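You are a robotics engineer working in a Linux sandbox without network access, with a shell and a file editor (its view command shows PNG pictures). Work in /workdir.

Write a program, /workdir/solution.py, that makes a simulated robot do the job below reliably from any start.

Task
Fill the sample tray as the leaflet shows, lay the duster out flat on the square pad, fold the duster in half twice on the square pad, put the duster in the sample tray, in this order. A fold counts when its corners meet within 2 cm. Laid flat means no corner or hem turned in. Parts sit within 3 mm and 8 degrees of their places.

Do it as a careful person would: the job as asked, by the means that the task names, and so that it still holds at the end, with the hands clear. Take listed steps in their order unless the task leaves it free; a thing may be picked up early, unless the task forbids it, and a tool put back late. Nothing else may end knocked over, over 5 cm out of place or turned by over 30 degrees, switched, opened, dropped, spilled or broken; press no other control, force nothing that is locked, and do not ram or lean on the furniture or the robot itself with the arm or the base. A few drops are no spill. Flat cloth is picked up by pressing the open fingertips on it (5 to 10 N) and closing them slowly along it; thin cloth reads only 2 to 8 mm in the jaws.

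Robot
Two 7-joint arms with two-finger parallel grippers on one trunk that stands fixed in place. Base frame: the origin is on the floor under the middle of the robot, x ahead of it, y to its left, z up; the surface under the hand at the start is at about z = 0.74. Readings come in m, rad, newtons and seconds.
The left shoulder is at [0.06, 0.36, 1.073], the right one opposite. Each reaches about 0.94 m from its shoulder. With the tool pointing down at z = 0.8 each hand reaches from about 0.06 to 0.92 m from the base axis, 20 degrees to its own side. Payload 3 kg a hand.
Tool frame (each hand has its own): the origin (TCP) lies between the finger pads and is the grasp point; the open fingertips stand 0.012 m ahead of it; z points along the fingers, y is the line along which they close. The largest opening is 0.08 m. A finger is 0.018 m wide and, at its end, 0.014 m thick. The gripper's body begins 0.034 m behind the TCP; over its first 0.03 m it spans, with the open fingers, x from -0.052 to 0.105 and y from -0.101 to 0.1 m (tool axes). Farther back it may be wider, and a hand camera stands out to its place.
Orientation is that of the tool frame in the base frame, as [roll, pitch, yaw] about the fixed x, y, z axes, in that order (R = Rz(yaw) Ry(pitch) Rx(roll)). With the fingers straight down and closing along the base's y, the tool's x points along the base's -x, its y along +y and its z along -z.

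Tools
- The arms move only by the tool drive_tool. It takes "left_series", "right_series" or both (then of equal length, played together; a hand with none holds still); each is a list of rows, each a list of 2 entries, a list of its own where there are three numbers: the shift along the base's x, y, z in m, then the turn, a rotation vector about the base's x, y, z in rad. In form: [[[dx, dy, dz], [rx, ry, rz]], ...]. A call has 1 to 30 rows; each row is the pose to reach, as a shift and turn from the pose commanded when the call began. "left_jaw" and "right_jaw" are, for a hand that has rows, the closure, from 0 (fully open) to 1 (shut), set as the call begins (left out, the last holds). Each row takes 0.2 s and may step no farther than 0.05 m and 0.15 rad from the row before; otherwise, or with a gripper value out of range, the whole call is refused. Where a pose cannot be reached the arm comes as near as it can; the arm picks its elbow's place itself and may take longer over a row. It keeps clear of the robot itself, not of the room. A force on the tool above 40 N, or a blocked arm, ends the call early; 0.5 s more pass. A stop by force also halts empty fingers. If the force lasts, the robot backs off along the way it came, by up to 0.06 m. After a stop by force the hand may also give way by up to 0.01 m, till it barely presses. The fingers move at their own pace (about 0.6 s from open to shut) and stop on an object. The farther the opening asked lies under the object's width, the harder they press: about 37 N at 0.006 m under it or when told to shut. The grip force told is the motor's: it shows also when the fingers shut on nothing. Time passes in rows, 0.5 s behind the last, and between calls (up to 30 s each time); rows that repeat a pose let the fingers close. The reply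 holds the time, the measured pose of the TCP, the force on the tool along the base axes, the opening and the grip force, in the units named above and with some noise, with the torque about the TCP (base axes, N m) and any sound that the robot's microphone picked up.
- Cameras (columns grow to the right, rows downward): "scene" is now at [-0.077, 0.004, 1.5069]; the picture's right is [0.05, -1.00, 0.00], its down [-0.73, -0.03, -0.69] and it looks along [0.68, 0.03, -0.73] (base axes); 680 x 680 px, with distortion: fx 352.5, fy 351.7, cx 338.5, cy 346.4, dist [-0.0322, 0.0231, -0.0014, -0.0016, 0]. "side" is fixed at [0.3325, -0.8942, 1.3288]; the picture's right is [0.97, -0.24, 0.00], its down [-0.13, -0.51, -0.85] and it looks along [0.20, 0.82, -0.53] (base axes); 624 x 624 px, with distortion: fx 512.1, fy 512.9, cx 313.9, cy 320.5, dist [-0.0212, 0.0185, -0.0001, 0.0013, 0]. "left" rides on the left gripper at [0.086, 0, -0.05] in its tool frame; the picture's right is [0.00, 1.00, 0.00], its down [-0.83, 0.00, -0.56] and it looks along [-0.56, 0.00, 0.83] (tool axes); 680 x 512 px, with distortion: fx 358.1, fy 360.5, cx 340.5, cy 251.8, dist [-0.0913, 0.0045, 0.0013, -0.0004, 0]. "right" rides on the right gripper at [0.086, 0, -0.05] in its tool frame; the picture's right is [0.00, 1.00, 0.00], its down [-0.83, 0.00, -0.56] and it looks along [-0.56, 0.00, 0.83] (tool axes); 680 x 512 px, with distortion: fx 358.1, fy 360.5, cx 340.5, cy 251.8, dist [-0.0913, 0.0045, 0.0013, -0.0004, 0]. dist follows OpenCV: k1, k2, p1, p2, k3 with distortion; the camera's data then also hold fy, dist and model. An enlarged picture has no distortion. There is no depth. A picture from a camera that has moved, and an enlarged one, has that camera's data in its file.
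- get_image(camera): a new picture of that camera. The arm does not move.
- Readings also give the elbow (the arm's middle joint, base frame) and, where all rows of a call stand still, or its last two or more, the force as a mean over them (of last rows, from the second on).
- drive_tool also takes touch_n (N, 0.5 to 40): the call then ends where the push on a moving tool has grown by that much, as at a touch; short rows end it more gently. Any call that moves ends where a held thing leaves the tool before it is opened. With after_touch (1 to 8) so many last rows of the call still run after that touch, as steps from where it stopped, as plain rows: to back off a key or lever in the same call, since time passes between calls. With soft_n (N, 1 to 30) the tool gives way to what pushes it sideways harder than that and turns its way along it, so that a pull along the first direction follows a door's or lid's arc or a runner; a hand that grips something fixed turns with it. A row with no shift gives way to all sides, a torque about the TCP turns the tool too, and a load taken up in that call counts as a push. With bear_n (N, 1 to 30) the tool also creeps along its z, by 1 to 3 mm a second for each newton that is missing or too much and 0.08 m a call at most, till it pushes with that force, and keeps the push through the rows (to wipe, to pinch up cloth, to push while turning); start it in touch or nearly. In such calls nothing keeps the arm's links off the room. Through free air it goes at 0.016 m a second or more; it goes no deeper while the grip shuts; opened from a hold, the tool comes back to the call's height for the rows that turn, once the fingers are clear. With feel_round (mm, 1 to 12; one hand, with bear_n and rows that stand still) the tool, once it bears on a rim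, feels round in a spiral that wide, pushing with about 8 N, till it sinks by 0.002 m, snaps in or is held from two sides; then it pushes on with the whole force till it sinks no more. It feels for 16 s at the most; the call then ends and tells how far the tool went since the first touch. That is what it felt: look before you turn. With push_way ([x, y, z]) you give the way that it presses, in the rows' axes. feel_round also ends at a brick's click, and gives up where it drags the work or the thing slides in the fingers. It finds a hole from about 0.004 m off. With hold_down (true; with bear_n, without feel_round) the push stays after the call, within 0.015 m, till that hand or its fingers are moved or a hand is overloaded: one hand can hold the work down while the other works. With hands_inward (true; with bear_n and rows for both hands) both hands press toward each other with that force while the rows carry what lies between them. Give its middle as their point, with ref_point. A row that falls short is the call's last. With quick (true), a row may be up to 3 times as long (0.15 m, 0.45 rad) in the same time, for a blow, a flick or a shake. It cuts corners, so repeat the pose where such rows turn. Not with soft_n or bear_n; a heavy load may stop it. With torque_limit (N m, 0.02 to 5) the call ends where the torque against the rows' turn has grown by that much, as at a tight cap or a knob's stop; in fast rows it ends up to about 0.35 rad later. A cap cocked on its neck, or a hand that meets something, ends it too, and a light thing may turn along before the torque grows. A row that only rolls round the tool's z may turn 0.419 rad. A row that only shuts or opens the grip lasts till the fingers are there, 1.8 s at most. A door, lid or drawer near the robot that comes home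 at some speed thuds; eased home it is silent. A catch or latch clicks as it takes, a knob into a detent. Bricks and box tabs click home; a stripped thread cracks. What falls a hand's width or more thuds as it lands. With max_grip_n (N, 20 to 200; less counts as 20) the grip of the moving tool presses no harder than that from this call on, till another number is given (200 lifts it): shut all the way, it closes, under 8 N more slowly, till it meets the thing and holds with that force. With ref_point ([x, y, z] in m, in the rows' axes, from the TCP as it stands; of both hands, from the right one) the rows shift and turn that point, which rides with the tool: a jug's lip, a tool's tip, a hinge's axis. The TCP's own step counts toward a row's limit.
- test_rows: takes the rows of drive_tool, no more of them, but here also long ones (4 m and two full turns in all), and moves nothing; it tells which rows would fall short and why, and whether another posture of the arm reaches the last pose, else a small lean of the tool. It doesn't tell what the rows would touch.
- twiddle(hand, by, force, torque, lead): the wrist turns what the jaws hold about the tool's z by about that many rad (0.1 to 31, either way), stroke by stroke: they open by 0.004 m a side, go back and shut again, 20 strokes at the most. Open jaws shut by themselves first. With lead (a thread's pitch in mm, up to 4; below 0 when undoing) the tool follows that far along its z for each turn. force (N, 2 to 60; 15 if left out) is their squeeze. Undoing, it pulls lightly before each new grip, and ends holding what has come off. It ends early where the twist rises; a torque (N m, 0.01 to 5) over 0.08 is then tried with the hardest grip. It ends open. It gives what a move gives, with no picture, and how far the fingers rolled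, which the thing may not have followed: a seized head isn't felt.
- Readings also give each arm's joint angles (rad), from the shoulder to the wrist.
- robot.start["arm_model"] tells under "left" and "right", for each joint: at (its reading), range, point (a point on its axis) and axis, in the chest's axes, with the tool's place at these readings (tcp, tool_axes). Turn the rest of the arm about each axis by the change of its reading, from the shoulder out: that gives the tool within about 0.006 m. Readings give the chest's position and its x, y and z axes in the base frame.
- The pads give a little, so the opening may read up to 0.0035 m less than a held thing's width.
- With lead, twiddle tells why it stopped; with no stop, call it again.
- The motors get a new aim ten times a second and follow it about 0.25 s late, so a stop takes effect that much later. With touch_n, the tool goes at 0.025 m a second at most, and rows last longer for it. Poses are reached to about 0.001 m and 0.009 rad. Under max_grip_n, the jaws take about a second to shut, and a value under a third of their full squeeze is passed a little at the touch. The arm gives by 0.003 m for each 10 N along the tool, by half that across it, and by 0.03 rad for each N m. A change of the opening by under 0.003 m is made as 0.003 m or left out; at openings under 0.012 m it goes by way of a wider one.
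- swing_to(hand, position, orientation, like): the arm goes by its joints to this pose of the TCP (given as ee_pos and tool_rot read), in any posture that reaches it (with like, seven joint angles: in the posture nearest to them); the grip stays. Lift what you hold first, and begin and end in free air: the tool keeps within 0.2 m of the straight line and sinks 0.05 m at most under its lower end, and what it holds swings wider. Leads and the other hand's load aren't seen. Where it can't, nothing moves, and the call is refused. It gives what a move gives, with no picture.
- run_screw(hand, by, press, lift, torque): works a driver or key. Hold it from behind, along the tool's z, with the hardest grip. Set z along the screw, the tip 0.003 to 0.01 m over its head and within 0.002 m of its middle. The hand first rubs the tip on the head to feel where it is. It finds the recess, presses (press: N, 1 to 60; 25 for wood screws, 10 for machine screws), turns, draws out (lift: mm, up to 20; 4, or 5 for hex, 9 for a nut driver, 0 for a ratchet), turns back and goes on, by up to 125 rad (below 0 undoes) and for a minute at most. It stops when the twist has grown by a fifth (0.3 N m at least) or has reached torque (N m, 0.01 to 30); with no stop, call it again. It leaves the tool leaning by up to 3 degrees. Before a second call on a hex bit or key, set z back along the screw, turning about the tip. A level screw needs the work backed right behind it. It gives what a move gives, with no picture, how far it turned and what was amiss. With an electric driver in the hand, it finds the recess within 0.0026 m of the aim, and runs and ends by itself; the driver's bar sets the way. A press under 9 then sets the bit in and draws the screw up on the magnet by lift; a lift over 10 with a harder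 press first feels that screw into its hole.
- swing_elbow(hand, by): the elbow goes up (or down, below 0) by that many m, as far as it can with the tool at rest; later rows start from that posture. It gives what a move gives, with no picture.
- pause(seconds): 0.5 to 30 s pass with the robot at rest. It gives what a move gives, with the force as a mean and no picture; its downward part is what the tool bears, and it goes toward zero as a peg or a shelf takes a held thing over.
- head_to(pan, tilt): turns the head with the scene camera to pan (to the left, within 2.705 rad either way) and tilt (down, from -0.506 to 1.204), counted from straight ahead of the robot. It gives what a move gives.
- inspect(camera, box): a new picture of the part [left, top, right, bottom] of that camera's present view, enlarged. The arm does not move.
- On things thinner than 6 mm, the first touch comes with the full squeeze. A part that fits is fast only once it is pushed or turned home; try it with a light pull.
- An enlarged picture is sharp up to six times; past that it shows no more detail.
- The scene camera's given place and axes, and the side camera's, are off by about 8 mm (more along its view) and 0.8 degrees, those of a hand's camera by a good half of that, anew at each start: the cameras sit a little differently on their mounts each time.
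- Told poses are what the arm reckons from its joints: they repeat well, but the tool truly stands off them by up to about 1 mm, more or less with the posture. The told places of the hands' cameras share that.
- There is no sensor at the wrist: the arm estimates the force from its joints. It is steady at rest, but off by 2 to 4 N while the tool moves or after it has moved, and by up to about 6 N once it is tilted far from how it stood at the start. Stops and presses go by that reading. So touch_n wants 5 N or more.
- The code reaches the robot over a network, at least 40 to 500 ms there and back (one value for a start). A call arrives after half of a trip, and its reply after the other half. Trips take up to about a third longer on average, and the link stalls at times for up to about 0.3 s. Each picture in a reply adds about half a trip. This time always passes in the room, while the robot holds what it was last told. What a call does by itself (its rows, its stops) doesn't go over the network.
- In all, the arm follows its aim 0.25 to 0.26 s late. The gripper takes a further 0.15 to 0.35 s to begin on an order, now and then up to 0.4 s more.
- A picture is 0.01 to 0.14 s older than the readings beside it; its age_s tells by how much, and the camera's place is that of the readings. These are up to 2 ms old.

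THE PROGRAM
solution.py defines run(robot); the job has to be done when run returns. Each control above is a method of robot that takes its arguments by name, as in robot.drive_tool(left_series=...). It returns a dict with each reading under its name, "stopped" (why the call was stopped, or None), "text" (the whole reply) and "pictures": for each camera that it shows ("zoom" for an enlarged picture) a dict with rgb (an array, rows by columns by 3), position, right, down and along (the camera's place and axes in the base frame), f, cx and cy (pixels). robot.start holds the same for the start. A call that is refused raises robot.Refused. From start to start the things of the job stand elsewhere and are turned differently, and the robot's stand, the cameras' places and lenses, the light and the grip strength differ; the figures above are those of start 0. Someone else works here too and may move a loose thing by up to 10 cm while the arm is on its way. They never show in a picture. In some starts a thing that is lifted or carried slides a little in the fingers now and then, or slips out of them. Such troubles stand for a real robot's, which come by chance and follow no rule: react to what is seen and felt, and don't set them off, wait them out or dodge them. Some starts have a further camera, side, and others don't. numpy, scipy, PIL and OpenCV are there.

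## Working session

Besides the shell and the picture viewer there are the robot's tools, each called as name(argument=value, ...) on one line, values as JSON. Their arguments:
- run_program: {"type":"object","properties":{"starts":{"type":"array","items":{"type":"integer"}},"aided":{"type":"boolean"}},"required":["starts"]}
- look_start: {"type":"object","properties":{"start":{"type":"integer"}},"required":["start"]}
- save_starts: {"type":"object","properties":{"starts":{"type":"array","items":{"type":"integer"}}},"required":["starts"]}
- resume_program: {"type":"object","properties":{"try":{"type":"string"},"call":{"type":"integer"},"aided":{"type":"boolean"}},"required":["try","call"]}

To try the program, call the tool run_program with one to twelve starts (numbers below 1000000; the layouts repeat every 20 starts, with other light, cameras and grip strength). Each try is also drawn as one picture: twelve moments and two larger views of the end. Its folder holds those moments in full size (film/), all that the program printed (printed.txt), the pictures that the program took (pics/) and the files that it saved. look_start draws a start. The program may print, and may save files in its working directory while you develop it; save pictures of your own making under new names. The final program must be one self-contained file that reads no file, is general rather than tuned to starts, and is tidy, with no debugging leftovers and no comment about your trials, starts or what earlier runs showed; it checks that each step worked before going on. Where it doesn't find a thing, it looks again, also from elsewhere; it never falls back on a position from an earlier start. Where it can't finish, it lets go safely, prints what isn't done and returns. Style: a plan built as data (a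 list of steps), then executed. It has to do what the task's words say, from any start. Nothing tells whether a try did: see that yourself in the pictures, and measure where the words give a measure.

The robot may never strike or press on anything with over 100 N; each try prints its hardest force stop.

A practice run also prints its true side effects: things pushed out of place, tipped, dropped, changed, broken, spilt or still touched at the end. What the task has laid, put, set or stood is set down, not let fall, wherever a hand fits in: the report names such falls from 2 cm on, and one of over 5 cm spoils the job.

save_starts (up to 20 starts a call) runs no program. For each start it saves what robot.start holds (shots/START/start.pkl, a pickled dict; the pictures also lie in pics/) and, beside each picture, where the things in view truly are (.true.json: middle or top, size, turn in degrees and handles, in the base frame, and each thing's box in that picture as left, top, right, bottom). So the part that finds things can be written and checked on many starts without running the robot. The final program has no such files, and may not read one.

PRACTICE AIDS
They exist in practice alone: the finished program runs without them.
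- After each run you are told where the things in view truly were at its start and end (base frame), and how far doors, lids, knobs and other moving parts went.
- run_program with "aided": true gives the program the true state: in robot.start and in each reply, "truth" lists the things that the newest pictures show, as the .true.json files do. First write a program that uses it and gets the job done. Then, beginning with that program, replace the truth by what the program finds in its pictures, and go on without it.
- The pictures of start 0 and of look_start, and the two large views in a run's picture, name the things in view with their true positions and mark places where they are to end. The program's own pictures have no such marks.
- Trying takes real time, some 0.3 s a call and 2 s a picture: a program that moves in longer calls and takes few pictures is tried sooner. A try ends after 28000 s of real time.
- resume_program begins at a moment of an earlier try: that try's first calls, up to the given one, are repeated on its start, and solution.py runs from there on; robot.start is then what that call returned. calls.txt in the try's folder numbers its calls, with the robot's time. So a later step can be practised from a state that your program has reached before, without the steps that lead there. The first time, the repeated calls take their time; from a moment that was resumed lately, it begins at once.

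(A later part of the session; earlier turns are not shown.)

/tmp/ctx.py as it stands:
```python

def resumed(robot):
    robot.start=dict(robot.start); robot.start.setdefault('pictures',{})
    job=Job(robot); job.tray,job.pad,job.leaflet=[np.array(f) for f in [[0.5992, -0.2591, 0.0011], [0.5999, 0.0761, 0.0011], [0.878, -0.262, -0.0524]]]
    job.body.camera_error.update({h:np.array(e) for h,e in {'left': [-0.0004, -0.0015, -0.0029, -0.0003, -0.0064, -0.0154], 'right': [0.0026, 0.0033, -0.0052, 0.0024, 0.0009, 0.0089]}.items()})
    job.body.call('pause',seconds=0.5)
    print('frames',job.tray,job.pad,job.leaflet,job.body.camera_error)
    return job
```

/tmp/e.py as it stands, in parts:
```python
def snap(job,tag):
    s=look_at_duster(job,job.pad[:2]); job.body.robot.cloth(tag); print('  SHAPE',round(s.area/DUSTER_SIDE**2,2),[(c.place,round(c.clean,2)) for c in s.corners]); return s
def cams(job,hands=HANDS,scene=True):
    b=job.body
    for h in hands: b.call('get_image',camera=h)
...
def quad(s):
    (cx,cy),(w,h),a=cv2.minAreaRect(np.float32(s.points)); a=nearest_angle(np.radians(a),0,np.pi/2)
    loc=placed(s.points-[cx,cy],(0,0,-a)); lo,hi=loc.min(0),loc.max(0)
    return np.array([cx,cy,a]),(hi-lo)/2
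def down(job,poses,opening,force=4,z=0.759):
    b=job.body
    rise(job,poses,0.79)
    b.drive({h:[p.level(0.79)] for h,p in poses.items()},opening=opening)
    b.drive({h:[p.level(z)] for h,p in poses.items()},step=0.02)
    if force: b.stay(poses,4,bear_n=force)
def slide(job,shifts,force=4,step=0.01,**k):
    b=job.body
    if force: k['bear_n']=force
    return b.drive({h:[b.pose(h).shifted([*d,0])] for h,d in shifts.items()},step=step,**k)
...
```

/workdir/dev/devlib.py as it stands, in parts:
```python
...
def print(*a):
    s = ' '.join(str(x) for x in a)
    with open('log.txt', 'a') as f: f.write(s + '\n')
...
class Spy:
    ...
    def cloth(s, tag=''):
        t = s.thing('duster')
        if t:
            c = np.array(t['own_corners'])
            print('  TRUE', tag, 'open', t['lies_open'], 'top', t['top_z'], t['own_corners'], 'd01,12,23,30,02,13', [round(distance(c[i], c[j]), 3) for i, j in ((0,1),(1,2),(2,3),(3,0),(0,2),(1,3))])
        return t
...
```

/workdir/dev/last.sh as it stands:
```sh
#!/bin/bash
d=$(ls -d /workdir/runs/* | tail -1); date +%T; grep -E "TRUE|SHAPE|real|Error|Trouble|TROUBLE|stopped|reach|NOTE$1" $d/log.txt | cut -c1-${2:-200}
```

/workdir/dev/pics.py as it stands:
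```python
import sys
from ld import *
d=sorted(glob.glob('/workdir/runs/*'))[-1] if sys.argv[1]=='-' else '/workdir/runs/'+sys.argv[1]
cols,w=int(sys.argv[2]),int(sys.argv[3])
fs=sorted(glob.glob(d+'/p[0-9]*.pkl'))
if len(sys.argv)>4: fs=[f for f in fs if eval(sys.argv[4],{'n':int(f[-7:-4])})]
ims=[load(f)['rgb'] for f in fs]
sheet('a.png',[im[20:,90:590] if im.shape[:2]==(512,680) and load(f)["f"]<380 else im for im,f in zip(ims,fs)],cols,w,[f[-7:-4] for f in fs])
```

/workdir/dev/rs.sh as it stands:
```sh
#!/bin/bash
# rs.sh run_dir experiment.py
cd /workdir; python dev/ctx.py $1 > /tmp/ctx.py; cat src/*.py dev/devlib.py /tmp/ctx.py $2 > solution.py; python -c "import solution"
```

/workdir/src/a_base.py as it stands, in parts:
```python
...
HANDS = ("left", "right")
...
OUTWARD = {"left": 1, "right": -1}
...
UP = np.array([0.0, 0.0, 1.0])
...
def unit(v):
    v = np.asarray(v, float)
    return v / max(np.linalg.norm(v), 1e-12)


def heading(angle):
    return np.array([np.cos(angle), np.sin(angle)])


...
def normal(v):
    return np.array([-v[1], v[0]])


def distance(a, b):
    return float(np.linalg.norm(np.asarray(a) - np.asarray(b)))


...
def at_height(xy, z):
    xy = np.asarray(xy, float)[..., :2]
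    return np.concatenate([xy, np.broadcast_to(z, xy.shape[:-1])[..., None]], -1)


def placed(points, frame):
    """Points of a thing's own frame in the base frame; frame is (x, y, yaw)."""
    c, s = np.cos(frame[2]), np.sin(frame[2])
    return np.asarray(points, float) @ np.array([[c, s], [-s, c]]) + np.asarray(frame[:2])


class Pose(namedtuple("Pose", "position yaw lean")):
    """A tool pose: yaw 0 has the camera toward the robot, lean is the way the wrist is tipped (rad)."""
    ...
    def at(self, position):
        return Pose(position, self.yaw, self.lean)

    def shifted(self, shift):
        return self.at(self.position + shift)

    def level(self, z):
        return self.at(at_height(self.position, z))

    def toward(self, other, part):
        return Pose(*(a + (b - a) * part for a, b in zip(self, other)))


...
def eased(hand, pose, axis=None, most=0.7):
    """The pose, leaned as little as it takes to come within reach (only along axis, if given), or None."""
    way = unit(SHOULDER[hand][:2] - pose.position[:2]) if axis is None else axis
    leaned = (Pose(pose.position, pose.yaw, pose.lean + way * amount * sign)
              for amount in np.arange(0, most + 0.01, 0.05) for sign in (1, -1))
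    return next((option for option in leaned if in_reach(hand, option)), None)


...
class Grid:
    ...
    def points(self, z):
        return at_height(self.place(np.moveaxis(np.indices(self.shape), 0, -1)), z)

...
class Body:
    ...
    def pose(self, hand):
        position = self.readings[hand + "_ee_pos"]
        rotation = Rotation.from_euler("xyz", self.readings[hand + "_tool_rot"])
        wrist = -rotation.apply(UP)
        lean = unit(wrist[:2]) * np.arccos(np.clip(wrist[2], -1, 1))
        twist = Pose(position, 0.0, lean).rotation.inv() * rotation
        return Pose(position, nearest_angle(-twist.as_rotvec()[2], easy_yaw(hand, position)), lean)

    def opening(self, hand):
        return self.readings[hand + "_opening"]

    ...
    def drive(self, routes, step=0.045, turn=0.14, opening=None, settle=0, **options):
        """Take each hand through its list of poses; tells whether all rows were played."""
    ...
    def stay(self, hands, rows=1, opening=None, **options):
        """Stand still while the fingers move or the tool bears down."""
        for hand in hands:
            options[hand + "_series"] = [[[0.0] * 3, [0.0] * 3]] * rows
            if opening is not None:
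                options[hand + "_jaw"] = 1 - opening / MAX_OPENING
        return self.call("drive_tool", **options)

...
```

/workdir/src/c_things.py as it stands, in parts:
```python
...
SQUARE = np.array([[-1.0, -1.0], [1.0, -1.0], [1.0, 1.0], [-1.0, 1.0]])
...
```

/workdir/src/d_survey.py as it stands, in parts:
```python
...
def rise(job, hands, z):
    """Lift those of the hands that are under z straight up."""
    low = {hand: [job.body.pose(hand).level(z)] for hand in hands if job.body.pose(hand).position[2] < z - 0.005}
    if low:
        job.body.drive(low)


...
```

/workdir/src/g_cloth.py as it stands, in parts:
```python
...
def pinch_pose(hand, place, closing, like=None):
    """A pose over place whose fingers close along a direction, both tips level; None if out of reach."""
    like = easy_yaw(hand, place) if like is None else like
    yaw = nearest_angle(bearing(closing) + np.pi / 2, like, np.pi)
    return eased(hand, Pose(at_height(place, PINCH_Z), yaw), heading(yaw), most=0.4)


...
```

```bash
cd /workdir; dev/last.sh "|bear_n" 260; cd dev; python pics.py - 7 270
```

```text
19:11:05
  TRUE start open 0.89 top 0.758 [[0.791, -0.05, 0.752], [0.745, 0.204, 0.758], [0.527, 0.19, 0.743], [0.552, -0.074, 0.755]] d01,12,23,30,02,13 [0.258, 0.219, 0.265, 0.24, 0.357, 0.338]
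  SHAPE 0.89 [(array([ 0.5508, -0.0758]), 0.9), (array([ 0.7945, -0.0485]), 0.7), (array([0.7633, 0.2109]), 0.84), (array([0.5272, 0.1897]), 0.86)]
NOTE [0.6557 0.0706 0.1014] [0.125  0.1346]
   [6] t=204.3 drive_tool {'bear_n': 3} Lx4 [0.7544, 0.1973, 0.7572] F[-0.2, -0.1, 1.4] o=0.0/19.1 Rx4 [0.7784, -0.0301, 0.7564] F[-0.8, 0.1, 4.2] o=0.0/20.1
   [9] t=206.2 drive_tool {'bear_n': 3} Lx5 [0.7701, 0.1988, 0.7564] F[-0.6, 0.0, 3.0] o=0.0/19.2 Rx5 [0.7877, -0.0297, 0.7555] F[1.1, 1.1, 1.4] o=0.0/20.4 right hand out of reach, approached as far as the arm can: row 2 (row 2: the arm is stretched; short by 
  TRUE V1 open 0.9 top 0.754 [[0.799, -0.047, 0.743], [0.756, 0.206, 0.744], [0.541, 0.193, 0.743], [0.563, -0.072, 0.754]] d01,12,23,30,02,13 [0.257, 0.215, 0.266, 0.238, 0.352, 0.339]
  TRUE a open 0.9 top 0.76 [[0.802, -0.048, 0.751], [0.76, 0.205, 0.76], [0.541, 0.193, 0.743], [0.563, -0.072, 0.754]] d01,12,23,30,02,13 [0.257, 0.22, 0.266, 0.24, 0.355, 0.34]
  SHAPE 0.89 [(array([ 0.5625, -0.0727]), 0.89), (array([ 0.8052, -0.0475]), 0.82), (array([0.7759, 0.214 ]), 0.83), (array([0.5409, 0.1924]), 0.83)]
NOTE [0.6677 0.0727 0.0973] [0.1241 0.1344]
   [16] t=219.6 drive_tool {'bear_n': 4} Lx4 [0.7204, 0.1942, 0.7556] F[-1.0, 0.0, 4.1] o=0.0/18.3 Rx4 [0.7425, -0.0339, 0.7562] F[-0.4, -0.5, 4.0] o=0.0/20.6
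   [20] t=223.3 drive_tool {} Lx9 [0.7698, 0.1992, 0.7556] F[-0.2, -0.1, 3.2] o=0.0/18.1 Rx9 [0.7865, -0.0295, 0.7552] F[0.0, 0.1, -0.8] o=0.0/20.7 right hand out of reach, approached as far as the arm can: row 5 (row 5: the arm is stretched; short by 0.005 m 
  TRUE V2 open 0.89 top 0.756 [[0.846, -0.044, 0.751], [0.802, 0.208, 0.756], [0.589, 0.2, 0.743], [0.607, -0.065, 0.754]] d01,12,23,30,02,13 [0.256, 0.214, 0.266, 0.24, 0.354, 0.335]
  TRUE b open 0.89 top 0.756 [[0.846, -0.044, 0.751], [0.802, 0.209, 0.756], [0.589, 0.2, 0.743], [0.607, -0.065, 0.754]] d01,12,23,30,02,13 [0.257, 0.214, 0.266, 0.24, 0.354, 0.336]
  SHAPE 0.87 [(array([ 0.6069, -0.0661]), 0.9), (array([ 0.8496, -0.0439]), 0.72), (array([0.8218, 0.2145]), 0.85), (array([0.5886, 0.1996]), 0.79)]
real 88.30367517471313
```

View /workdir/view/a.png

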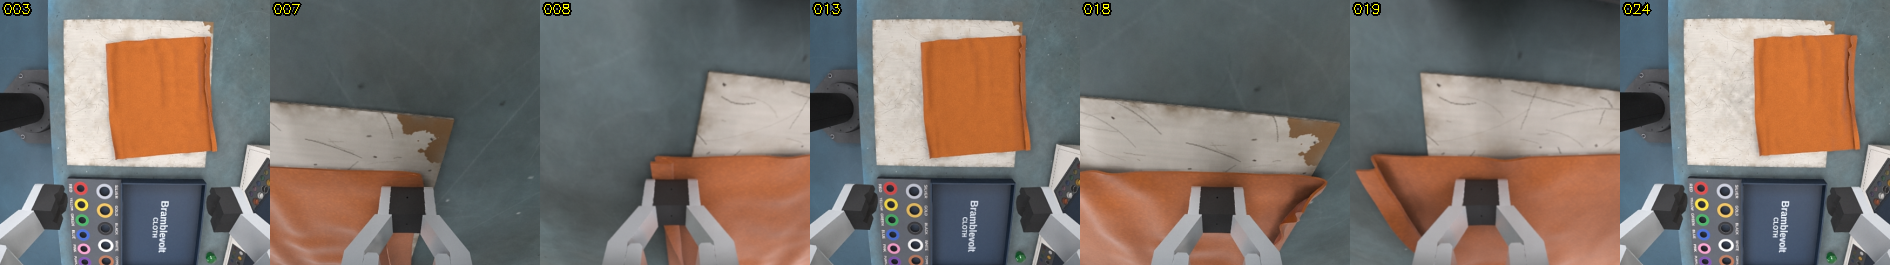

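```bash
cd /workdir; cat > dev/e7.py <<'EOF'
@dev
def run(robot):
    job=resumed(robot); b=job.body
    s=snap(job,'start'); f,h=quad(s); print('NOTE',f,h)
    X,Y=heading(f[2]),heading(f[2]+np.pi/2)
    P={k:Pose(at_height(placed([-h[0]+0.015,OUTWARD[k]*(h[1]-0.02)],f),0.759),f[2]-OUTWARD[k]*np.pi/2) for k in HANDS}
    down(job,P,0.0); slide(job,{k:-X*0.08 for k in HANDS}); robot.cloth('dragged near'); rise(job,HANDS,0.8)
    s=snap(job,'a'); f,h=quad(s); print('NOTE',f,h)
    X,Y=heading(f[2]),heading(f[2]+np.pi/2)
    for off in (0.07,-0.07):
        H=Pose(at_height(placed([h[0]-0.20,off],f),0.759),f[2],-X*0.1)
        W=Pose(at_height(placed([h[0]-0.05,off],f),0.759),f[2]-np.pi,X*0.1)
        if off>0: b.drive({'left':[W.level(0.9).shifted([0.05,0.1,0])],'right':[H.level(0.9).shifted([0,-0.1,0])]})
        down(job,{'right':H,'left':W},0.08,force=0,z=0.761)
        b.stay(['right'],4,bear_n=12,hold_down=True)
        b.stay(['left'],4,bear_n=3)
        for i in range(4):
            slide(job,{'left':X*0.025},force=3); cams(job,['left']); robot.cloth('wipe')
        rise(job,HANDS,0.8)
    s=snap(job,'b')
EOF
cat dev/x.py dev/e7.py > /tmp/e.py; dev/rs.sh 007_start8 /tmp/e.py
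```

```text
(no output)
```

resume_program(try="011_start8", call=103, aided=true)

```text
start 8: the program ran to its end; ended at 255 s after 41 calls; force stops 0; side effects: none; picture: runs/016_start8/film.png
truly, at the start (base frame, m): gold sample reflector middle [0.54, -0.456, 0.754], turned 112.0 degrees; white sample reflector middle [0.571, -0.535, 0.754], turned -15.0 degrees; silver sample reflector middle [0.784, -0.476, 0.754], turned -99.0 degrees; brown sample reflector middle [0.46, -0.578, 0.754], turned -107.0 degrees; black sample reflector middle [0.72, -0.457, 0.754], turned 15.0 degrees; blue sample lens middle [0.507, -0.512, 0.751], turned -179.0 degrees; pink sample lens middle [0.472, -0.462, 0.751], turned 83.0 degrees; red sample lens middle [0.664, -0.521, 0.751], turned -85.0 degrees; purple sample lens middle [0.657, -0.47, 0.751], turned 98.0 degrees; yellow sample lens middle [0.811, -0.596, 0.751], turned 148.0 degrees; green sample lens middle [0.809, -0.351, 0.751], turned -125.0 degrees; duster middle [0.607, 0.392, 0.755], its own corners [[0.565, 0.457, 0.741], [0.535, 0.386, 0.741], [0.658, 0.295, 0.742], [0.633, 0.411, 0.758]], 37% lying open; square pad top [0.6, 0.075, 0.742], turned -90.0 degrees; sample tray top [0.667, -0.26, 0.745], turned -90.0 degrees; sample tray middle [0.6, -0.26, 0.754], turned -90.0 degrees
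truly, at the end (base frame, m): gold sample reflector middle [0.54, -0.456, 0.754], turned 112.0 degrees; white sample reflector middle [0.571, -0.535, 0.754], turned -15.0 degrees; silver sample reflector middle [0.784, -0.476, 0.754], turned -99.0 degrees; brown sample reflector middle [0.46, -0.578, 0.754], turned -107.0 degrees; black sample reflector middle [0.72, -0.457, 0.754], turned 15.0 degrees; blue sample lens middle [0.507, -0.512, 0.751], turned -179.0 degrees; pink sample lens middle [0.472, -0.462, 0.751], turned 83.0 degrees; red sample lens middle [0.664, -0.521, 0.751], turned -85.0 degrees; purple sample lens middle [0.657, -0.47, 0.751], turned 98.0 degrees; yellow sample lens middle [0.811, -0.596, 0.751], turned 148.0 degrees; green sample lens middle [0.809, -0.351, 0.751], turned -125.0 degrees; duster middle [0.593, 0.062, 0.744], its own corners [[0.731, -0.06, 0.743], [0.712, 0.2, 0.743], [0.456, 0.186, 0.743], [0.472, -0.081, 0.749]], 98% lying open; square pad top [0.6, 0.075, 0.742], turned -90.0 degrees; sample tray top [0.667, -0.26, 0.745], turned -90.0 degrees; sample tray middle [0.6, -0.26, 0.754], turned -90.0 degrees
```

```bash
cd /workdir; dev/last.sh "|bear_n" 220; cd dev; python pics.py - 5 330 "n>4"
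```

```text
19:16:27
  TRUE start open 0.89 top 0.758 [[0.791, -0.05, 0.752], [0.745, 0.204, 0.758], [0.527, 0.19, 0.743], [0.552, -0.074, 0.755]] d01,12,23,30,02,13 [0.258, 0.219, 0.265, 0.24, 0.357, 0.338]
  SHAPE 0.89 [(array([ 0.5508, -0.0758]), 0.9), (array([ 0.7945, -0.0485]), 0.7), (array([0.7633, 0.2109]), 0.84), (array([0.5272, 0.1897]), 0.86)]
NOTE [0.6557 0.0706 0.1014] [0.125  0.1346]
   [6] t=203.7 drive_tool {'bear_n': 4} Lx4 [0.5348, 0.1745, 0.7557] F[-1.5, -0.3, 5.9] o=0.0/19.1 Rx4 [0.5575, -0.0528, 0.7562] F[-2.7, -1.4, 5.0] o=0.0/20.1
   [7] t=206.2 drive_tool {'bear_n': 4} Lx8 [0.456, 0.1666, 0.7556] F[1.6, -0.8, 3.4] o=0.0/18.9 Rx8 [0.479, -0.0605, 0.7563] F[3.8, 1.9, 2.2] o=0.0/20.8
  TRUE dragged near open 0.91 top 0.759 [[0.714, -0.059, 0.755], [0.67, 0.196, 0.759], [0.446, 0.183, 0.743], [0.467, -0.082, 0.744]] d01,12,23,30,02,13 [0.259, 0.225, 0.266, 0.248, 0.361, 0.345]
  TRUE a open 0.91 top 0.759 [[0.712, -0.059, 0.755], [0.669, 0.196, 0.759], [0.449, 0.184, 0.743], [0.47, -0.083, 0.75]] d01,12,23,30,02,13 [0.259, 0.221, 0.268, 0.243, 0.358, 0.343]
  SHAPE 0.9 [(array([ 0.4691, -0.0827]), 0.91), (array([ 0.7153, -0.0578]), 0.75), (array([0.6879, 0.2047]), 0.9), (array([0.4493, 0.1836]), 0.91)]
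NOTE [0.5791 0.0621 0.0908] [0.1239 0.1343]
   [13] t=219.7 drive_tool {'right_jaw': 0.0, 'left_jaw': 0.0} Lx4 [0.6592, 0.1628, 0.8157] F[-0.3, -0.4, -0.1] o=0.0793/0.1 Rx4 [0.4982, 0.0981, 0.8168] F[-0.1, 1.6, -2.2] o=0.0796/0.0 stops so far: 1 stopped in row 4 (
   [14] t=222.3 drive_tool {} Lx4 [0.6494, 0.1459, 0.7757] F[0.7, -0.5, 0.1] o=0.0793/0.1 Rx4 [0.4964, 0.1274, 0.7628] F[-1.8, -0.2, -1.0] o=0.0796/0.1 left hand out of reach, approached as far as the arm can: row 4 (row
   [15] t=223.8 drive_tool {'bear_n': 12, 'hold_down': True} Rx4 [0.498, 0.1286, 0.7567] F[-4.6, -1.6, 12.6] o=0.0796/0.0 stops so far: 1
   [16] t=225.4 drive_tool {'bear_n': 3} Lx4 [0.6489, 0.1459, 0.7722] F[-0.3, -0.5, 0.4] o=0.0793/0.0 stops so far: 1
   [17] t=226.8 drive_tool {'bear_n': 3} Lx3 [0.6722, 0.1479, 0.7684] F[0.5, 0.2, 0.4] o=0.0793/0.0 stops so far: 1
  TRUE wipe open 0.91 top 0.758 [[0.713, -0.059, 0.754], [0.68, 0.197, 0.758], [0.451, 0.185, 0.743], [0.47, -0.082, 0.75]] d01,12,23,30,02,13 [0.258, 0.23, 0.268, 0.244, 0.358, 0.349]
   [19] t=228.6 drive_tool {'bear_n': 3} Lx3 [0.6975, 0.1503, 0.7642] F[-0.1, 0.2, 0.4] o=0.0793/0.2 stops so far: 1
  TRUE wipe open 0.95 top 0.756 [[0.72, -0.059, 0.748], [0.705, 0.199, 0.744], [0.451, 0.185, 0.743], [0.47, -0.082, 0.75]] d01,12,23,30,02,13 [0.258, 0.254, 0.268, 0.251, 0.363, 0.366]
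   [21] t=230.3 drive_tool {'bear_n': 3} Lx3 [0.7221, 0.1522, 0.7611] F[-0.6, -0.5, -0.3] o=0.0793/0.1 stops so far: 1
  TRUE wipe open 0.97 top 0.753 [[0.721, -0.06, 0.743], [0.706, 0.202, 0.743], [0.451, 0.185, 0.743], [0.47, -0.082, 0.75]] d01,12,23,30,02,13 [0.262, 0.256, 0.268, 0.252, 0.365, 0.369]
   [23] t=232.0 drive_tool {'bear_n': 3} Lx3 [0.7466, 0.1547, 0.7566] F[0.4, -0.6, -0.3] o=0.0793/0.1 stops so far: 1
  TRUE wipe open 0.97 top 0.753 [[0.721, -0.06, 0.743], [0.706, 0.202, 0.743], [0.451, 0.185, 0.743], [0.47, -0.082, 0.75]] d01,12,23,30,02,13 [0.262, 0.256, 0.268, 0.252, 0.365, 0.369]
   [28] t=239.9 drive_tool {'bear_n': 12, 'hold_down': True} Rx4 [0.5116, -0.0153, 0.7566] F[-2.4, -1.7, 12.1] o=0.0796/0.1 stops so far: 1
   [29] t=241.5 drive_tool {'bear_n': 3} Lx4 [0.6572, -0.0028, 0.7574] F[-0.5, -0.1, 0.4] o=0.0793/0.1 stops so far: 1
   [30] t=242.9 drive_tool {'bear_n': 3} Lx3 [0.6815, -0.0017, 0.7566] F[-3.8, -0.5, 4.2] o=0.0793/0.1 stops so far: 1
  TRUE wipe open 0.96 top 0.753 [[0.726, -0.06, 0.744], [0.708, 0.202, 0.743], [0.455, 0.185, 0.743], [0.473, -0.081, 0.75]] d01,12,23,30,02,13 [0.263, 0.254, 0.267, 0.254, 0.365, 0.368]
   [32] t=244.6 drive_tool {'bear_n': 3} Lx3 [0.7061, 0.0007, 0.7566] F[-2.8, 0.1, 4.7] o=0.0793/0.0 stops so far: 1
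  TRUE wipe open 0.99 top 0.751 [[0.738, -0.059, 0.743], [0.711, 0.202, 0.743], [0.456, 0.185, 0.743], [0.473, -0.081, 0.749]] d01,12,23,30,02,13 [0.262, 0.256, 0.267, 0.266, 0.373, 0.37]
   [34] t=246.3 drive_tool {'bear_n': 3} Lx3 [0.7316, 0.0043, 0.7561] F[-1.0, -0.2, 3.3] o=0.0793/0.1 stops so far: 1
  TRUE wipe open 0.99 top 0.751 [[0.737, -0.058, 0.743], [0.712, 0.201, 0.743], [0.456, 0.186, 0.743], [0.473, -0.081, 0.749]] d01,12,23,30,02,13 [0.26, 0.256, 0.268, 0.265, 0.372, 0.37]
   [36] t=248.4 drive_tool {'bear_n': 3} Lx3 [0.7544, 0.0071, 0.755] F[-4.4, 0.4, 5.2] o=0.0793/0.0 left hand out of reach, approached as far as the arm can: row 3 (row 3: the arm is stretched; short by 0.001 m and 0.0 r
  TRUE wipe open 0.98 top 0.751 [[0.731, -0.059, 0.743], [0.712, 0.201, 0.743], [0.456, 0.186, 0.743], [0.473, -0.081, 0.749]] d01,12,23,30,02,13 [0.261, 0.256, 0.268, 0.259, 0.368, 0.37]
  TRUE b open 0.98 top 0.751 [[0.731, -0.06, 0.743], [0.712, 0.2, 0.743], [0.456, 0.186, 0.743], [0.472, -0.081, 0.749]] d01,12,23,30,02,13 [0.261, 0.256, 0.268, 0.26, 0.369, 0.37]
  SHAPE 0.97 [(array([ 0.472 , -0.0815]), 0.89), (array([ 0.7318, -0.0588]), 0.85), (array([0.7091, 0.2053]), 0.69), (array([0.457 , 0.1853]), 0.9)]
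real 136.7029857635498
```

View /workdir/view/a.png

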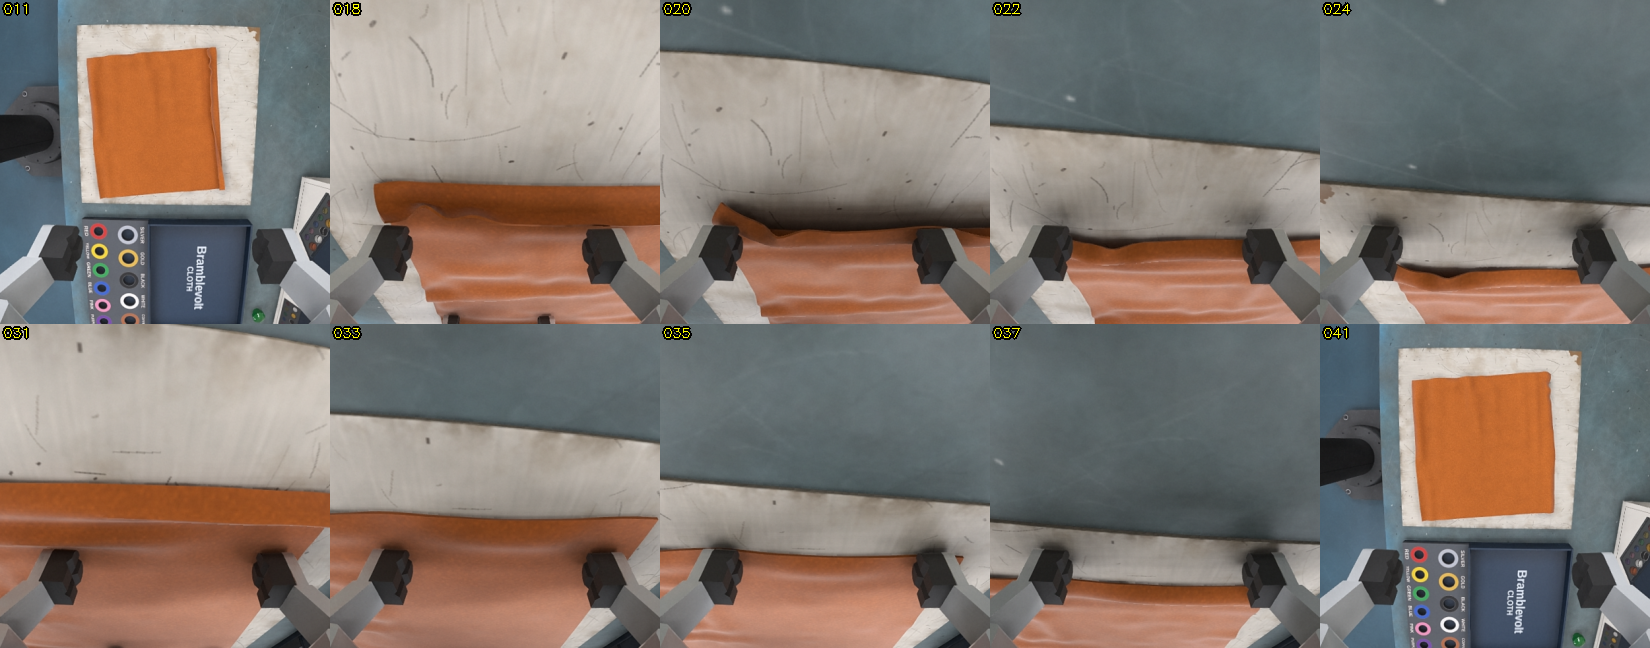

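```bash
cd /workdir; cat >> dev/x.py <<'EOF'
def four(s):
    f,h=quad(s); box=placed(SQUARE*h,f)
    return np.array([min((c.place for c in s.corners),key=lambda p:distance(p,q)) for q in box])
def pinch2(job,poses,openings,force=7):
    b=job.body
    rise(job,poses,0.79)
    b.drive({h:[p.level(0.79)] for h,p in poses.items()},opening=0.04)
    for h in poses: b.stay([h],1,opening=openings[h])
    b.drive({h:[p.level(0.759)] for h,p in poses.items()},step=0.02)
    b.stay(poses,4,bear_n=force); cams(job,poses)
    b.stay(poses,2,opening=0.0,bear_n=force)
    b.drive({h:[b.pose(h).shifted(UP*0.012)] for h in poses},step=0.006,opening=0.0); cams(job,poses)
def arc(a,c,height,n=10,z_end=None):
    out=[]
    for t in np.linspace(0,1,n+1)[1:]:
        s=(1-np.cos(np.pi*t))/2*0.5+t*0.5
        p=a.toward(c,s); out.append(p.shifted(UP*height*np.sin(np.pi*t)))
    return out
def brush(job,poses,way,length,z,opening=0.0):
    b=job.body
    rise(job,poses,0.79)
    b.drive({h:[p.level(0.79),p.level(z),p.level(z).shifted([*(way*length),0]),p.level(0.79).shifted([*(way*length),0])] for h,p in poses.items()},opening=opening,step=0.02)
EOF
cat > dev/e7.py <<'EOF'
@dev
def run(robot):
    job=resumed(robot); b=job.body
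    s=snap(job,'start'); C=four(s); print('NOTE',C)
    src={'right':C[0],'left':C[3]}; dst={'right':C[1],'left':C[2]}
    Y=unit(C[3]-C[0]); X=-normal(Y)
    O={'left':0.016,'right':0.024}
    P={k:pinch_pose(k,src[k]+X*(0.005+O[k]/2)-Y*OUTWARD[k]*0.009,X,-OUTWARD[k]*np.pi/2) for k in HANDS}
    pinch2(job,P,O); robot.cloth('pinched')
    Q={k:eased(k,P[k].at(at_height(dst[k]-X*0.008-Y*OUTWARD[k]*0.010,0.763))) for k in HANDS}
    b.drive({k:arc(b.pose(k),Q[k],0.075) for k in HANDS},settle=1); robot.cloth('placed'); cams(job)
    b.stay(HANDS,2,opening=0.02); rise(job,HANDS,0.80); robot.cloth('released'); cams(job)
    s=snap(job,'a')
    B={k:Q[k].shifted([*(-X*0.045-Y*OUTWARD[k]*0.003),0]) for k in HANDS}
    brush(job,B,X,0.07,0.761); robot.cloth('brushed')
    s=snap(job,'b')
EOF
cat dev/x.py dev/e7.py > /tmp/e.py; dev/rs.sh 007_start8 /tmp/e.py; tail -2 runs/016_start8/calls.txt | cut -c1-150
```

```text
143 254.3 s drive_tool
144 254.5 s get_image
```

resume_program(try="016_start8", call=144, aided=true)

```text
start 8: the program ran to its end; ended at 296 s after 28 calls; force stops 0; side effects: none; picture: runs/017_start8/film.png
truly, at the start (base frame, m): gold sample reflector middle [0.54, -0.456, 0.754], turned 112.0 degrees; white sample reflector middle [0.571, -0.535, 0.754], turned -15.0 degrees; silver sample reflector middle [0.784, -0.476, 0.754], turned -99.0 degrees; brown sample reflector middle [0.46, -0.578, 0.754], turned -107.0 degrees; black sample reflector middle [0.72, -0.457, 0.754], turned 15.0 degrees; blue sample lens middle [0.507, -0.512, 0.751], turned -179.0 degrees; pink sample lens middle [0.472, -0.462, 0.751], turned 83.0 degrees; red sample lens middle [0.664, -0.521, 0.751], turned -85.0 degrees; purple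 sample lens middle [0.657, -0.47, 0.751], turned 98.0 degrees; yellow sample lens middle [0.811, -0.596, 0.751], turned 148.0 degrees; green sample lens middle [0.809, -0.351, 0.751], turned -125.0 degrees; duster middle [0.607, 0.392, 0.755], its own corners [[0.565, 0.457, 0.741], [0.535, 0.386, 0.741], [0.658, 0.295, 0.742], [0.633, 0.411, 0.758]], 37% lying open; square pad top [0.6, 0.075, 0.742], turned -90.0 degrees; sample tray top [0.667, -0.26, 0.745], turned -90.0 degrees; sample tray middle [0.6, -0.26, 0.754], turned -90.0 degrees
truly, at the end (base frame, m): gold sample reflector middle [0.54, -0.456, 0.754], turned 112.0 degrees; white sample reflector middle [0.571, -0.535, 0.754], turned -15.0 degrees; silver sample reflector middle [0.784, -0.476, 0.754], turned -99.0 degrees; brown sample reflector middle [0.46, -0.578, 0.754], turned -107.0 degrees; black sample reflector middle [0.72, -0.457, 0.754], turned 15.0 degrees; blue sample lens middle [0.507, -0.512, 0.751], turned -179.0 degrees; pink sample lens middle [0.472, -0.462, 0.751], turned 83.0 degrees; red sample lens middle [0.664, -0.521, 0.751], turned -85.0 degrees; purple sample lens middle [0.657, -0.47, 0.751], turned 98.0 degrees; yellow sample lens middle [0.811, -0.596, 0.751], turned 148.0 degrees; green sample lens middle [0.809, -0.351, 0.751], turned -125.0 degrees; duster middle [0.589, 0.058, 0.744], its own corners [[0.724, -0.066, 0.743], [0.71, 0.196, 0.743], [0.455, 0.183, 0.743], [0.469, -0.082, 0.747]], 96% lying open; square pad top [0.6, 0.075, 0.742], turned -90.0 degrees; sample tray top [0.667, -0.26, 0.745], turned -90.0 degrees; sample tray middle [0.6, -0.26, 0.754], turned -90.0 degrees
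```

```bash
cd /workdir; dev/last.sh "|bear_n" 220; cd dev; python pics.py - 5 330 "n>4"
```

```text
19:24:42
  TRUE start open 0.98 top 0.751 [[0.731, -0.06, 0.743], [0.712, 0.2, 0.743], [0.456, 0.186, 0.743], [0.472, -0.081, 0.749]] d01,12,23,30,02,13 [0.261, 0.256, 0.268, 0.26, 0.369, 0.37]
  SHAPE 0.97 [(array([ 0.4716, -0.0815]), 0.87), (array([ 0.732 , -0.0593]), 0.82), (array([0.7092, 0.205 ]), 0.7), (array([0.4569, 0.1853]), 0.91)]
NOTE [[ 0.4716 -0.0815]
   [8] t=265.4 drive_tool {'bear_n': 7} Lx4 [0.4707, 0.1772, 0.7561] F[-0.1, 0.6, 5.8] o=0.0163/0.0 Rx4 [0.4888, -0.0713, 0.7563] F[-3.6, -1.4, 7.3] o=0.0236/0.1 stops so far: 1
   [11] t=272.0 drive_tool {'bear_n': 7, 'left_jaw': 1.0, 'right_jaw': 1.0} Lx2 [0.4709, 0.1768, 0.7561] F[0.1, 0.9, 7.0] o=0.0008/0.9 Rx2 [0.4886, -0.0704, 0.7561] F[-2.3, 0.5, 8.5] o=0.0/17.4 stops so far: 1
  TRUE pinched open 0.96 top 0.753 [[0.723, -0.067, 0.743], [0.709, 0.195, 0.743], [0.455, 0.183, 0.743], [0.469, -0.082, 0.747]] d01,12,23,30,02,13 [0.262, 0.254, 0.265, 0.254, 0.367, 0.367]
  TRUE placed open 0.96 top 0.753 [[0.723, -0.066, 0.743], [0.709, 0.195, 0.743], [0.455, 0.183, 0.743], [0.469, -0.082, 0.747]] d01,12,23,30,02,13 [0.261, 0.254, 0.265, 0.255, 0.366, 0.367]
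  TRUE released open 0.96 top 0.753 [[0.723, -0.066, 0.743], [0.708, 0.195, 0.743], [0.455, 0.183, 0.743], [0.469, -0.082, 0.747]] d01,12,23,30,02,13 [0.261, 0.253, 0.265, 0.255, 0.366, 0.366]
  TRUE a open 0.96 top 0.753 [[0.723, -0.066, 0.743], [0.708, 0.195, 0.743], [0.455, 0.183, 0.743], [0.469, -0.082, 0.747]] d01,12,23,30,02,13 [0.261, 0.253, 0.265, 0.255, 0.366, 0.366]
  SHAPE 0.95 [(array([ 0.4713, -0.0819]), 0.78), (array([ 0.7225, -0.0658]), 0.87), (array([0.7056, 0.2   ]), 0.7), (array([0.4566, 0.1811]), 0.84)]
  TRUE brushed open 0.96 top 0.753 [[0.724, -0.066, 0.743], [0.71, 0.196, 0.743], [0.455, 0.183, 0.743], [0.469, -0.082, 0.747]] d01,12,23,30,02,13 [0.262, 0.255, 0.265, 0.256, 0.367, 0.368]
  TRUE b open 0.96 top 0.753 [[0.724, -0.066, 0.743], [0.71, 0.196, 0.743], [0.455, 0.183, 0.743], [0.469, -0.082, 0.747]] d01,12,23,30,02,13 [0.262, 0.255, 0.265, 0.256, 0.367, 0.368]
  SHAPE 0.95 [(array([ 0.4718, -0.0829]), 0.74), (array([ 0.7244, -0.0664]), 0.84), (array([0.7084, 0.1994]), 0.72), (array([0.4565, 0.1805]), 0.85)]
real 80.147451877594
```

View /workdir/view/a.png

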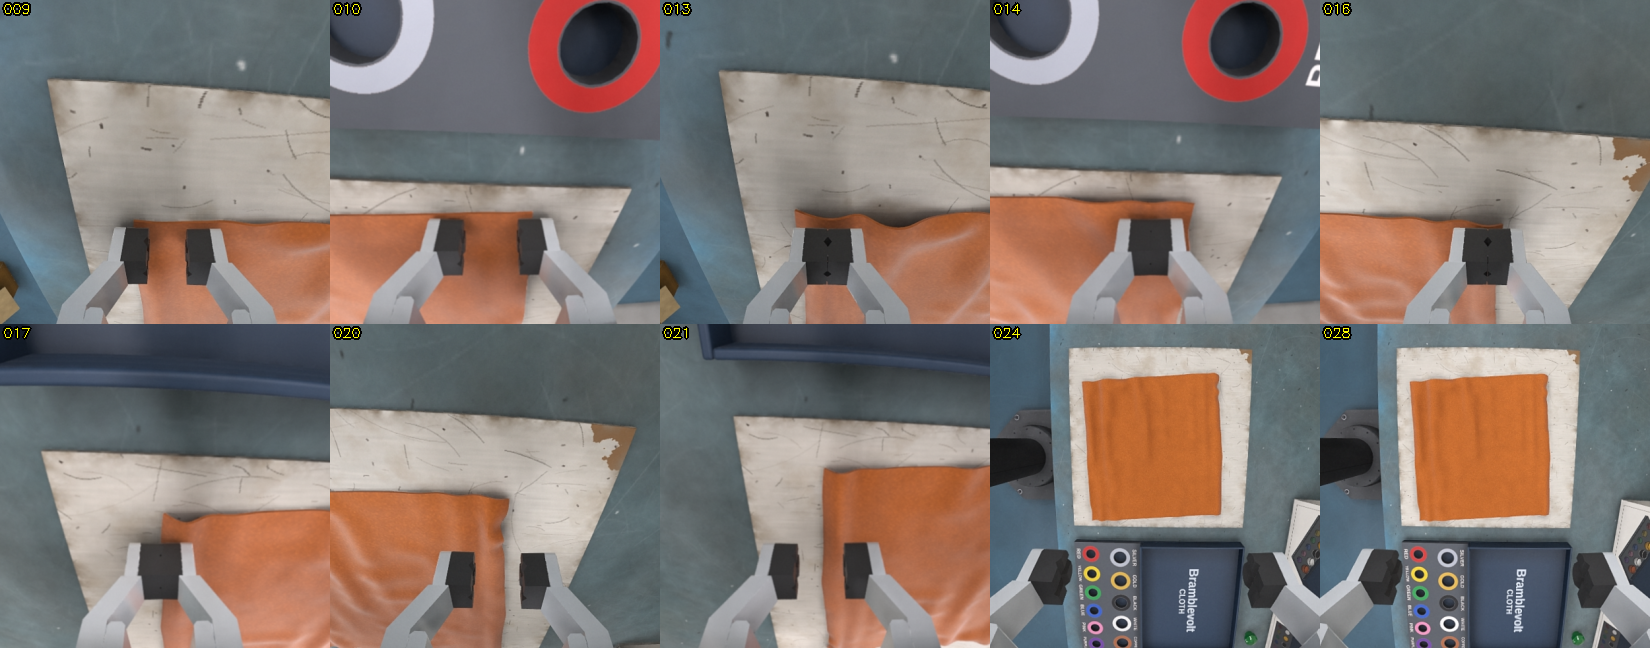

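```bash
cd /workdir; cat > dev/e7.py <<'EOF'
@dev
def run(robot):
    job=resumed(robot); b=job.body
    trials=[[(0.035,0.012),(0.028,0.010)],[(0.022,0.008),(0.018,0.006)],[(0.024,0.024),(0.018,0.021)],[(0.028,0.024),(0.028,0.005)]]
    for tr,(t,e) in zip(trials,((0.04,0),(0.04,1),(0.33,0),(0.33,1))):
        s=snap(job,'start'); C=four(s)
        a,c=(C[3],C[0]) if e==0 else (C[2],C[1])
        inward=normal(unit(c-a))*(1 if e==0 else -1)
        P={}
        for k,(o,d),tt in zip(HANDS,tr,(t,1-t)):
            if t>0.2: tt=0.26 if k=='left' else 0.74
            p=a+(c-a)*tt; i=np.argmin(np.linalg.norm(s.points-p,axis=1)); p=p+inward*((s.points[i]-p)@inward)
            P[k]=pinch_pose(k,p+inward*d,inward,-OUTWARD[k]*np.pi/2)
            if t>0.2: P[k]=Pose(P[k].position,P[k].yaw,-heading(P[k].yaw)*0.15)
        O={k:o for k,(o,d) in zip(HANDS,tr)}
        b.drive({h:[p.level(0.79)] for h,p in P.items()},opening=0.04)
        for h in P: b.stay([h],1,opening=O[h])
        b.drive({h:[p.level(0.759)] for h,p in P.items()},step=0.02)
        b.stay(P,4,bear_n=7); b.stay(P,2,opening=0.0,bear_n=7)
        b.drive({h:[p.level(0.79)] for h,p in P.items()},step=0.01,opening=0.0); cams(job)
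        print('NOTE',tr,[b.opening(h) for h in HANDS]); robot.cloth('lifted')
        b.drive({h:[p.level(0.762)] for h,p in P.items()},step=0.01); b.stay(P,2,opening=0.04); rise(job,HANDS,0.8); robot.cloth('down')
        far={k:Pose(at_height((C[2:][1] if k=='left' else C[0])*(e==1)+(C[2] if k=='left' else C[1])*(e==0)+(-inward*0.025)+[0,-OUTWARD[k]*0.02],0.759),-OUTWARD[k]*np.pi/2) for k in HANDS}
        down(job,far,0.0); slide(job,{k:inward*0.035 for k in HANDS}); rise(job,HANDS,0.8)
    s=snap(job,'b')
EOF
cat dev/x.py dev/e7.py > /tmp/e.py; dev/rs.sh 007_start8 /tmp/e.py
```

```text
(no output)
```

resume_program(try="016_start8", call=144, aided=true)

```text
start 8: the program ran to its end; ended at 382 s after 83 calls; force stops 0; side effects: none; picture: runs/018_start8/film.png
truly, at the start (base frame, m): gold sample reflector middle [0.54, -0.456, 0.754], turned 112.0 degrees; white sample reflector middle [0.571, -0.535, 0.754], turned -15.0 degrees; silver sample reflector middle [0.784, -0.476, 0.754], turned -99.0 degrees; brown sample reflector middle [0.46, -0.578, 0.754], turned -107.0 degrees; black sample reflector middle [0.72, -0.457, 0.754], turned 15.0 degrees; blue sample lens middle [0.507, -0.512, 0.751], turned -179.0 degrees; pink sample lens middle [0.472, -0.462, 0.751], turned 83.0 degrees; red sample lens middle [0.664, -0.521, 0.751], turned -85.0 degrees; purple sample lens middle [0.657, -0.47, 0.751], turned 98.0 degrees; yellow sample lens middle [0.811, -0.596, 0.751], turned 148.0 degrees; green sample lens middle [0.809, -0.351, 0.751], turned -125.0 degrees; duster middle [0.607, 0.392, 0.755], its own corners [[0.565, 0.457, 0.741], [0.535, 0.386, 0.741], [0.658, 0.295, 0.742], [0.633, 0.411, 0.758]],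 37% lying open; square pad top [0.6, 0.075, 0.742], turned -90.0 degrees; sample tray top [0.667, -0.26, 0.745], turned -90.0 degrees; sample tray middle [0.6, -0.26, 0.754], turned -90.0 degrees
truly, at the end (base frame, m): gold sample reflector middle [0.54, -0.456, 0.754], turned 112.0 degrees; white sample reflector middle [0.571, -0.535, 0.754], turned -15.0 degrees; silver sample reflector middle [0.784, -0.476, 0.754], turned -99.0 degrees; brown sample reflector middle [0.46, -0.578, 0.754], turned -107.0 degrees; black sample reflector middle [0.72, -0.457, 0.754], turned 15.0 degrees; blue sample lens middle [0.507, -0.512, 0.751], turned -179.0 degrees; pink sample lens middle [0.472, -0.462, 0.751], turned 83.0 degrees; red sample lens middle [0.664, -0.521, 0.751], turned -85.0 degrees; purple sample lens middle [0.657, -0.47, 0.751], turned 98.0 degrees; yellow sample lens middle [0.811, -0.596, 0.751], turned 148.0 degrees; green sample lens middle [0.809, -0.351, 0.751], turned -125.0 degrees; duster middle [0.599, 0.063, 0.744], its own corners [[0.744, -0.053, 0.749], [0.707, 0.196, 0.743], [0.457, 0.181, 0.743], [0.483, -0.083, 0.748]], 97% lying open; square pad top [0.6, 0.075, 0.742], turned -90.0 degrees; sample tray top [0.667, -0.26, 0.745], turned -90.0 degrees; sample tray middle [0.6, -0.26, 0.754], turned -90.0 degrees
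```

```bash
cd /workdir; dev/last.sh "" 160 | grep -v SHAPE; cd dev; python pics.py - 6 290 "n>4"
```

```text
19:31:42
  TRUE start open 0.98 top 0.751 [[0.731, -0.06, 0.743], [0.712, 0.2, 0.743], [0.456, 0.186, 0.743], [0.472, -0.081, 0.749]] d01,12,23,30,02,13 [0.261, 0.256, 0
NOTE [(0.035, 0.012), (0.028, 0.01)] [0.0025, 0.0018]
  TRUE lifted open 0.91 top 0.79 [[0.715, -0.057, 0.743], [0.691, 0.204, 0.743], [0.467, 0.185, 0.776], [0.48, -0.08, 0.786]] d01,12,23,30,02,13 [0.262, 0.227, 
  TRUE down open 0.96 top 0.754 [[0.715, -0.057, 0.743], [0.69, 0.204, 0.743], [0.448, 0.184, 0.743], [0.456, -0.083, 0.749]] d01,12,23,30,02,13 [0.262, 0.243, 
  TRUE start open 0.98 top 0.753 [[0.747, -0.055, 0.743], [0.723, 0.208, 0.744], [0.472, 0.185, 0.743], [0.487, -0.082, 0.749]] d01,12,23,30,02,13 [0.264, 0.252
NOTE [(0.022, 0.008), (0.018, 0.006)] [0.0018, 0.0018]
  TRUE lifted open 0.91 top 0.781 [[0.734, -0.054, 0.771], [0.716, 0.202, 0.773], [0.485, 0.184, 0.743], [0.503, -0.083, 0.749]] d01,12,23,30,02,13 [0.257, 0.23
  TRUE down open 0.95 top 0.753 [[0.759, -0.048, 0.753], [0.719, 0.203, 0.743], [0.485, 0.184, 0.743], [0.503, -0.083, 0.749]] d01,12,23,30,02,13 [0.254, 0.235,
  TRUE start open 0.98 top 0.754 [[0.727, -0.056, 0.754], [0.7, 0.198, 0.743], [0.446, 0.18, 0.743], [0.47, -0.086, 0.748]] d01,12,23,30,02,13 [0.256, 0.255, 0.
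NOTE [(0.024, 0.024), (0.018, 0.021)] [0.0021, 0.0001]
  TRUE lifted open 0.93 top 0.785 [[0.722, -0.053, 0.753], [0.691, 0.2, 0.743], [0.446, 0.167, 0.774], [0.464, -0.075, 0.748]] d01,12,23,30,02,13 [0.255, 0.249,
  TRUE down open 0.94 top 0.757 [[0.722, -0.053, 0.753], [0.691, 0.2, 0.743], [0.446, 0.178, 0.747], [0.464, -0.076, 0.748]] d01,12,23,30,02,13 [0.255, 0.246, 0
  TRUE start open 0.97 top 0.752 [[0.759, -0.051, 0.749], [0.724, 0.204, 0.743], [0.471, 0.18, 0.743], [0.498, -0.083, 0.748]] d01,12,23,30,02,13 [0.257, 0.254,
NOTE [(0.028, 0.024), (0.028, 0.005)] [0.0019, 0.0022]
  TRUE lifted open 0.89 top 0.782 [[0.763, -0.049, 0.781], [0.727, 0.182, 0.743], [0.488, 0.184, 0.743], [0.516, -0.079, 0.748]] d01,12,23,30,02,13 [0.237, 0.23
  TRUE down open 0.94 top 0.753 [[0.774, -0.046, 0.749], [0.731, 0.197, 0.743], [0.488, 0.184, 0.743], [0.516, -0.079, 0.748]] d01,12,23,30,02,13 [0.247, 0.243,
  TRUE b open 0.97 top 0.751 [[0.744, -0.053, 0.749], [0.707, 0.196, 0.743], [0.457, 0.181, 0.743], [0.483, -0.083, 0.748]] d01,12,23,30,02,13 [0.252, 0.25, 0.2
real 270.01394176483154
```

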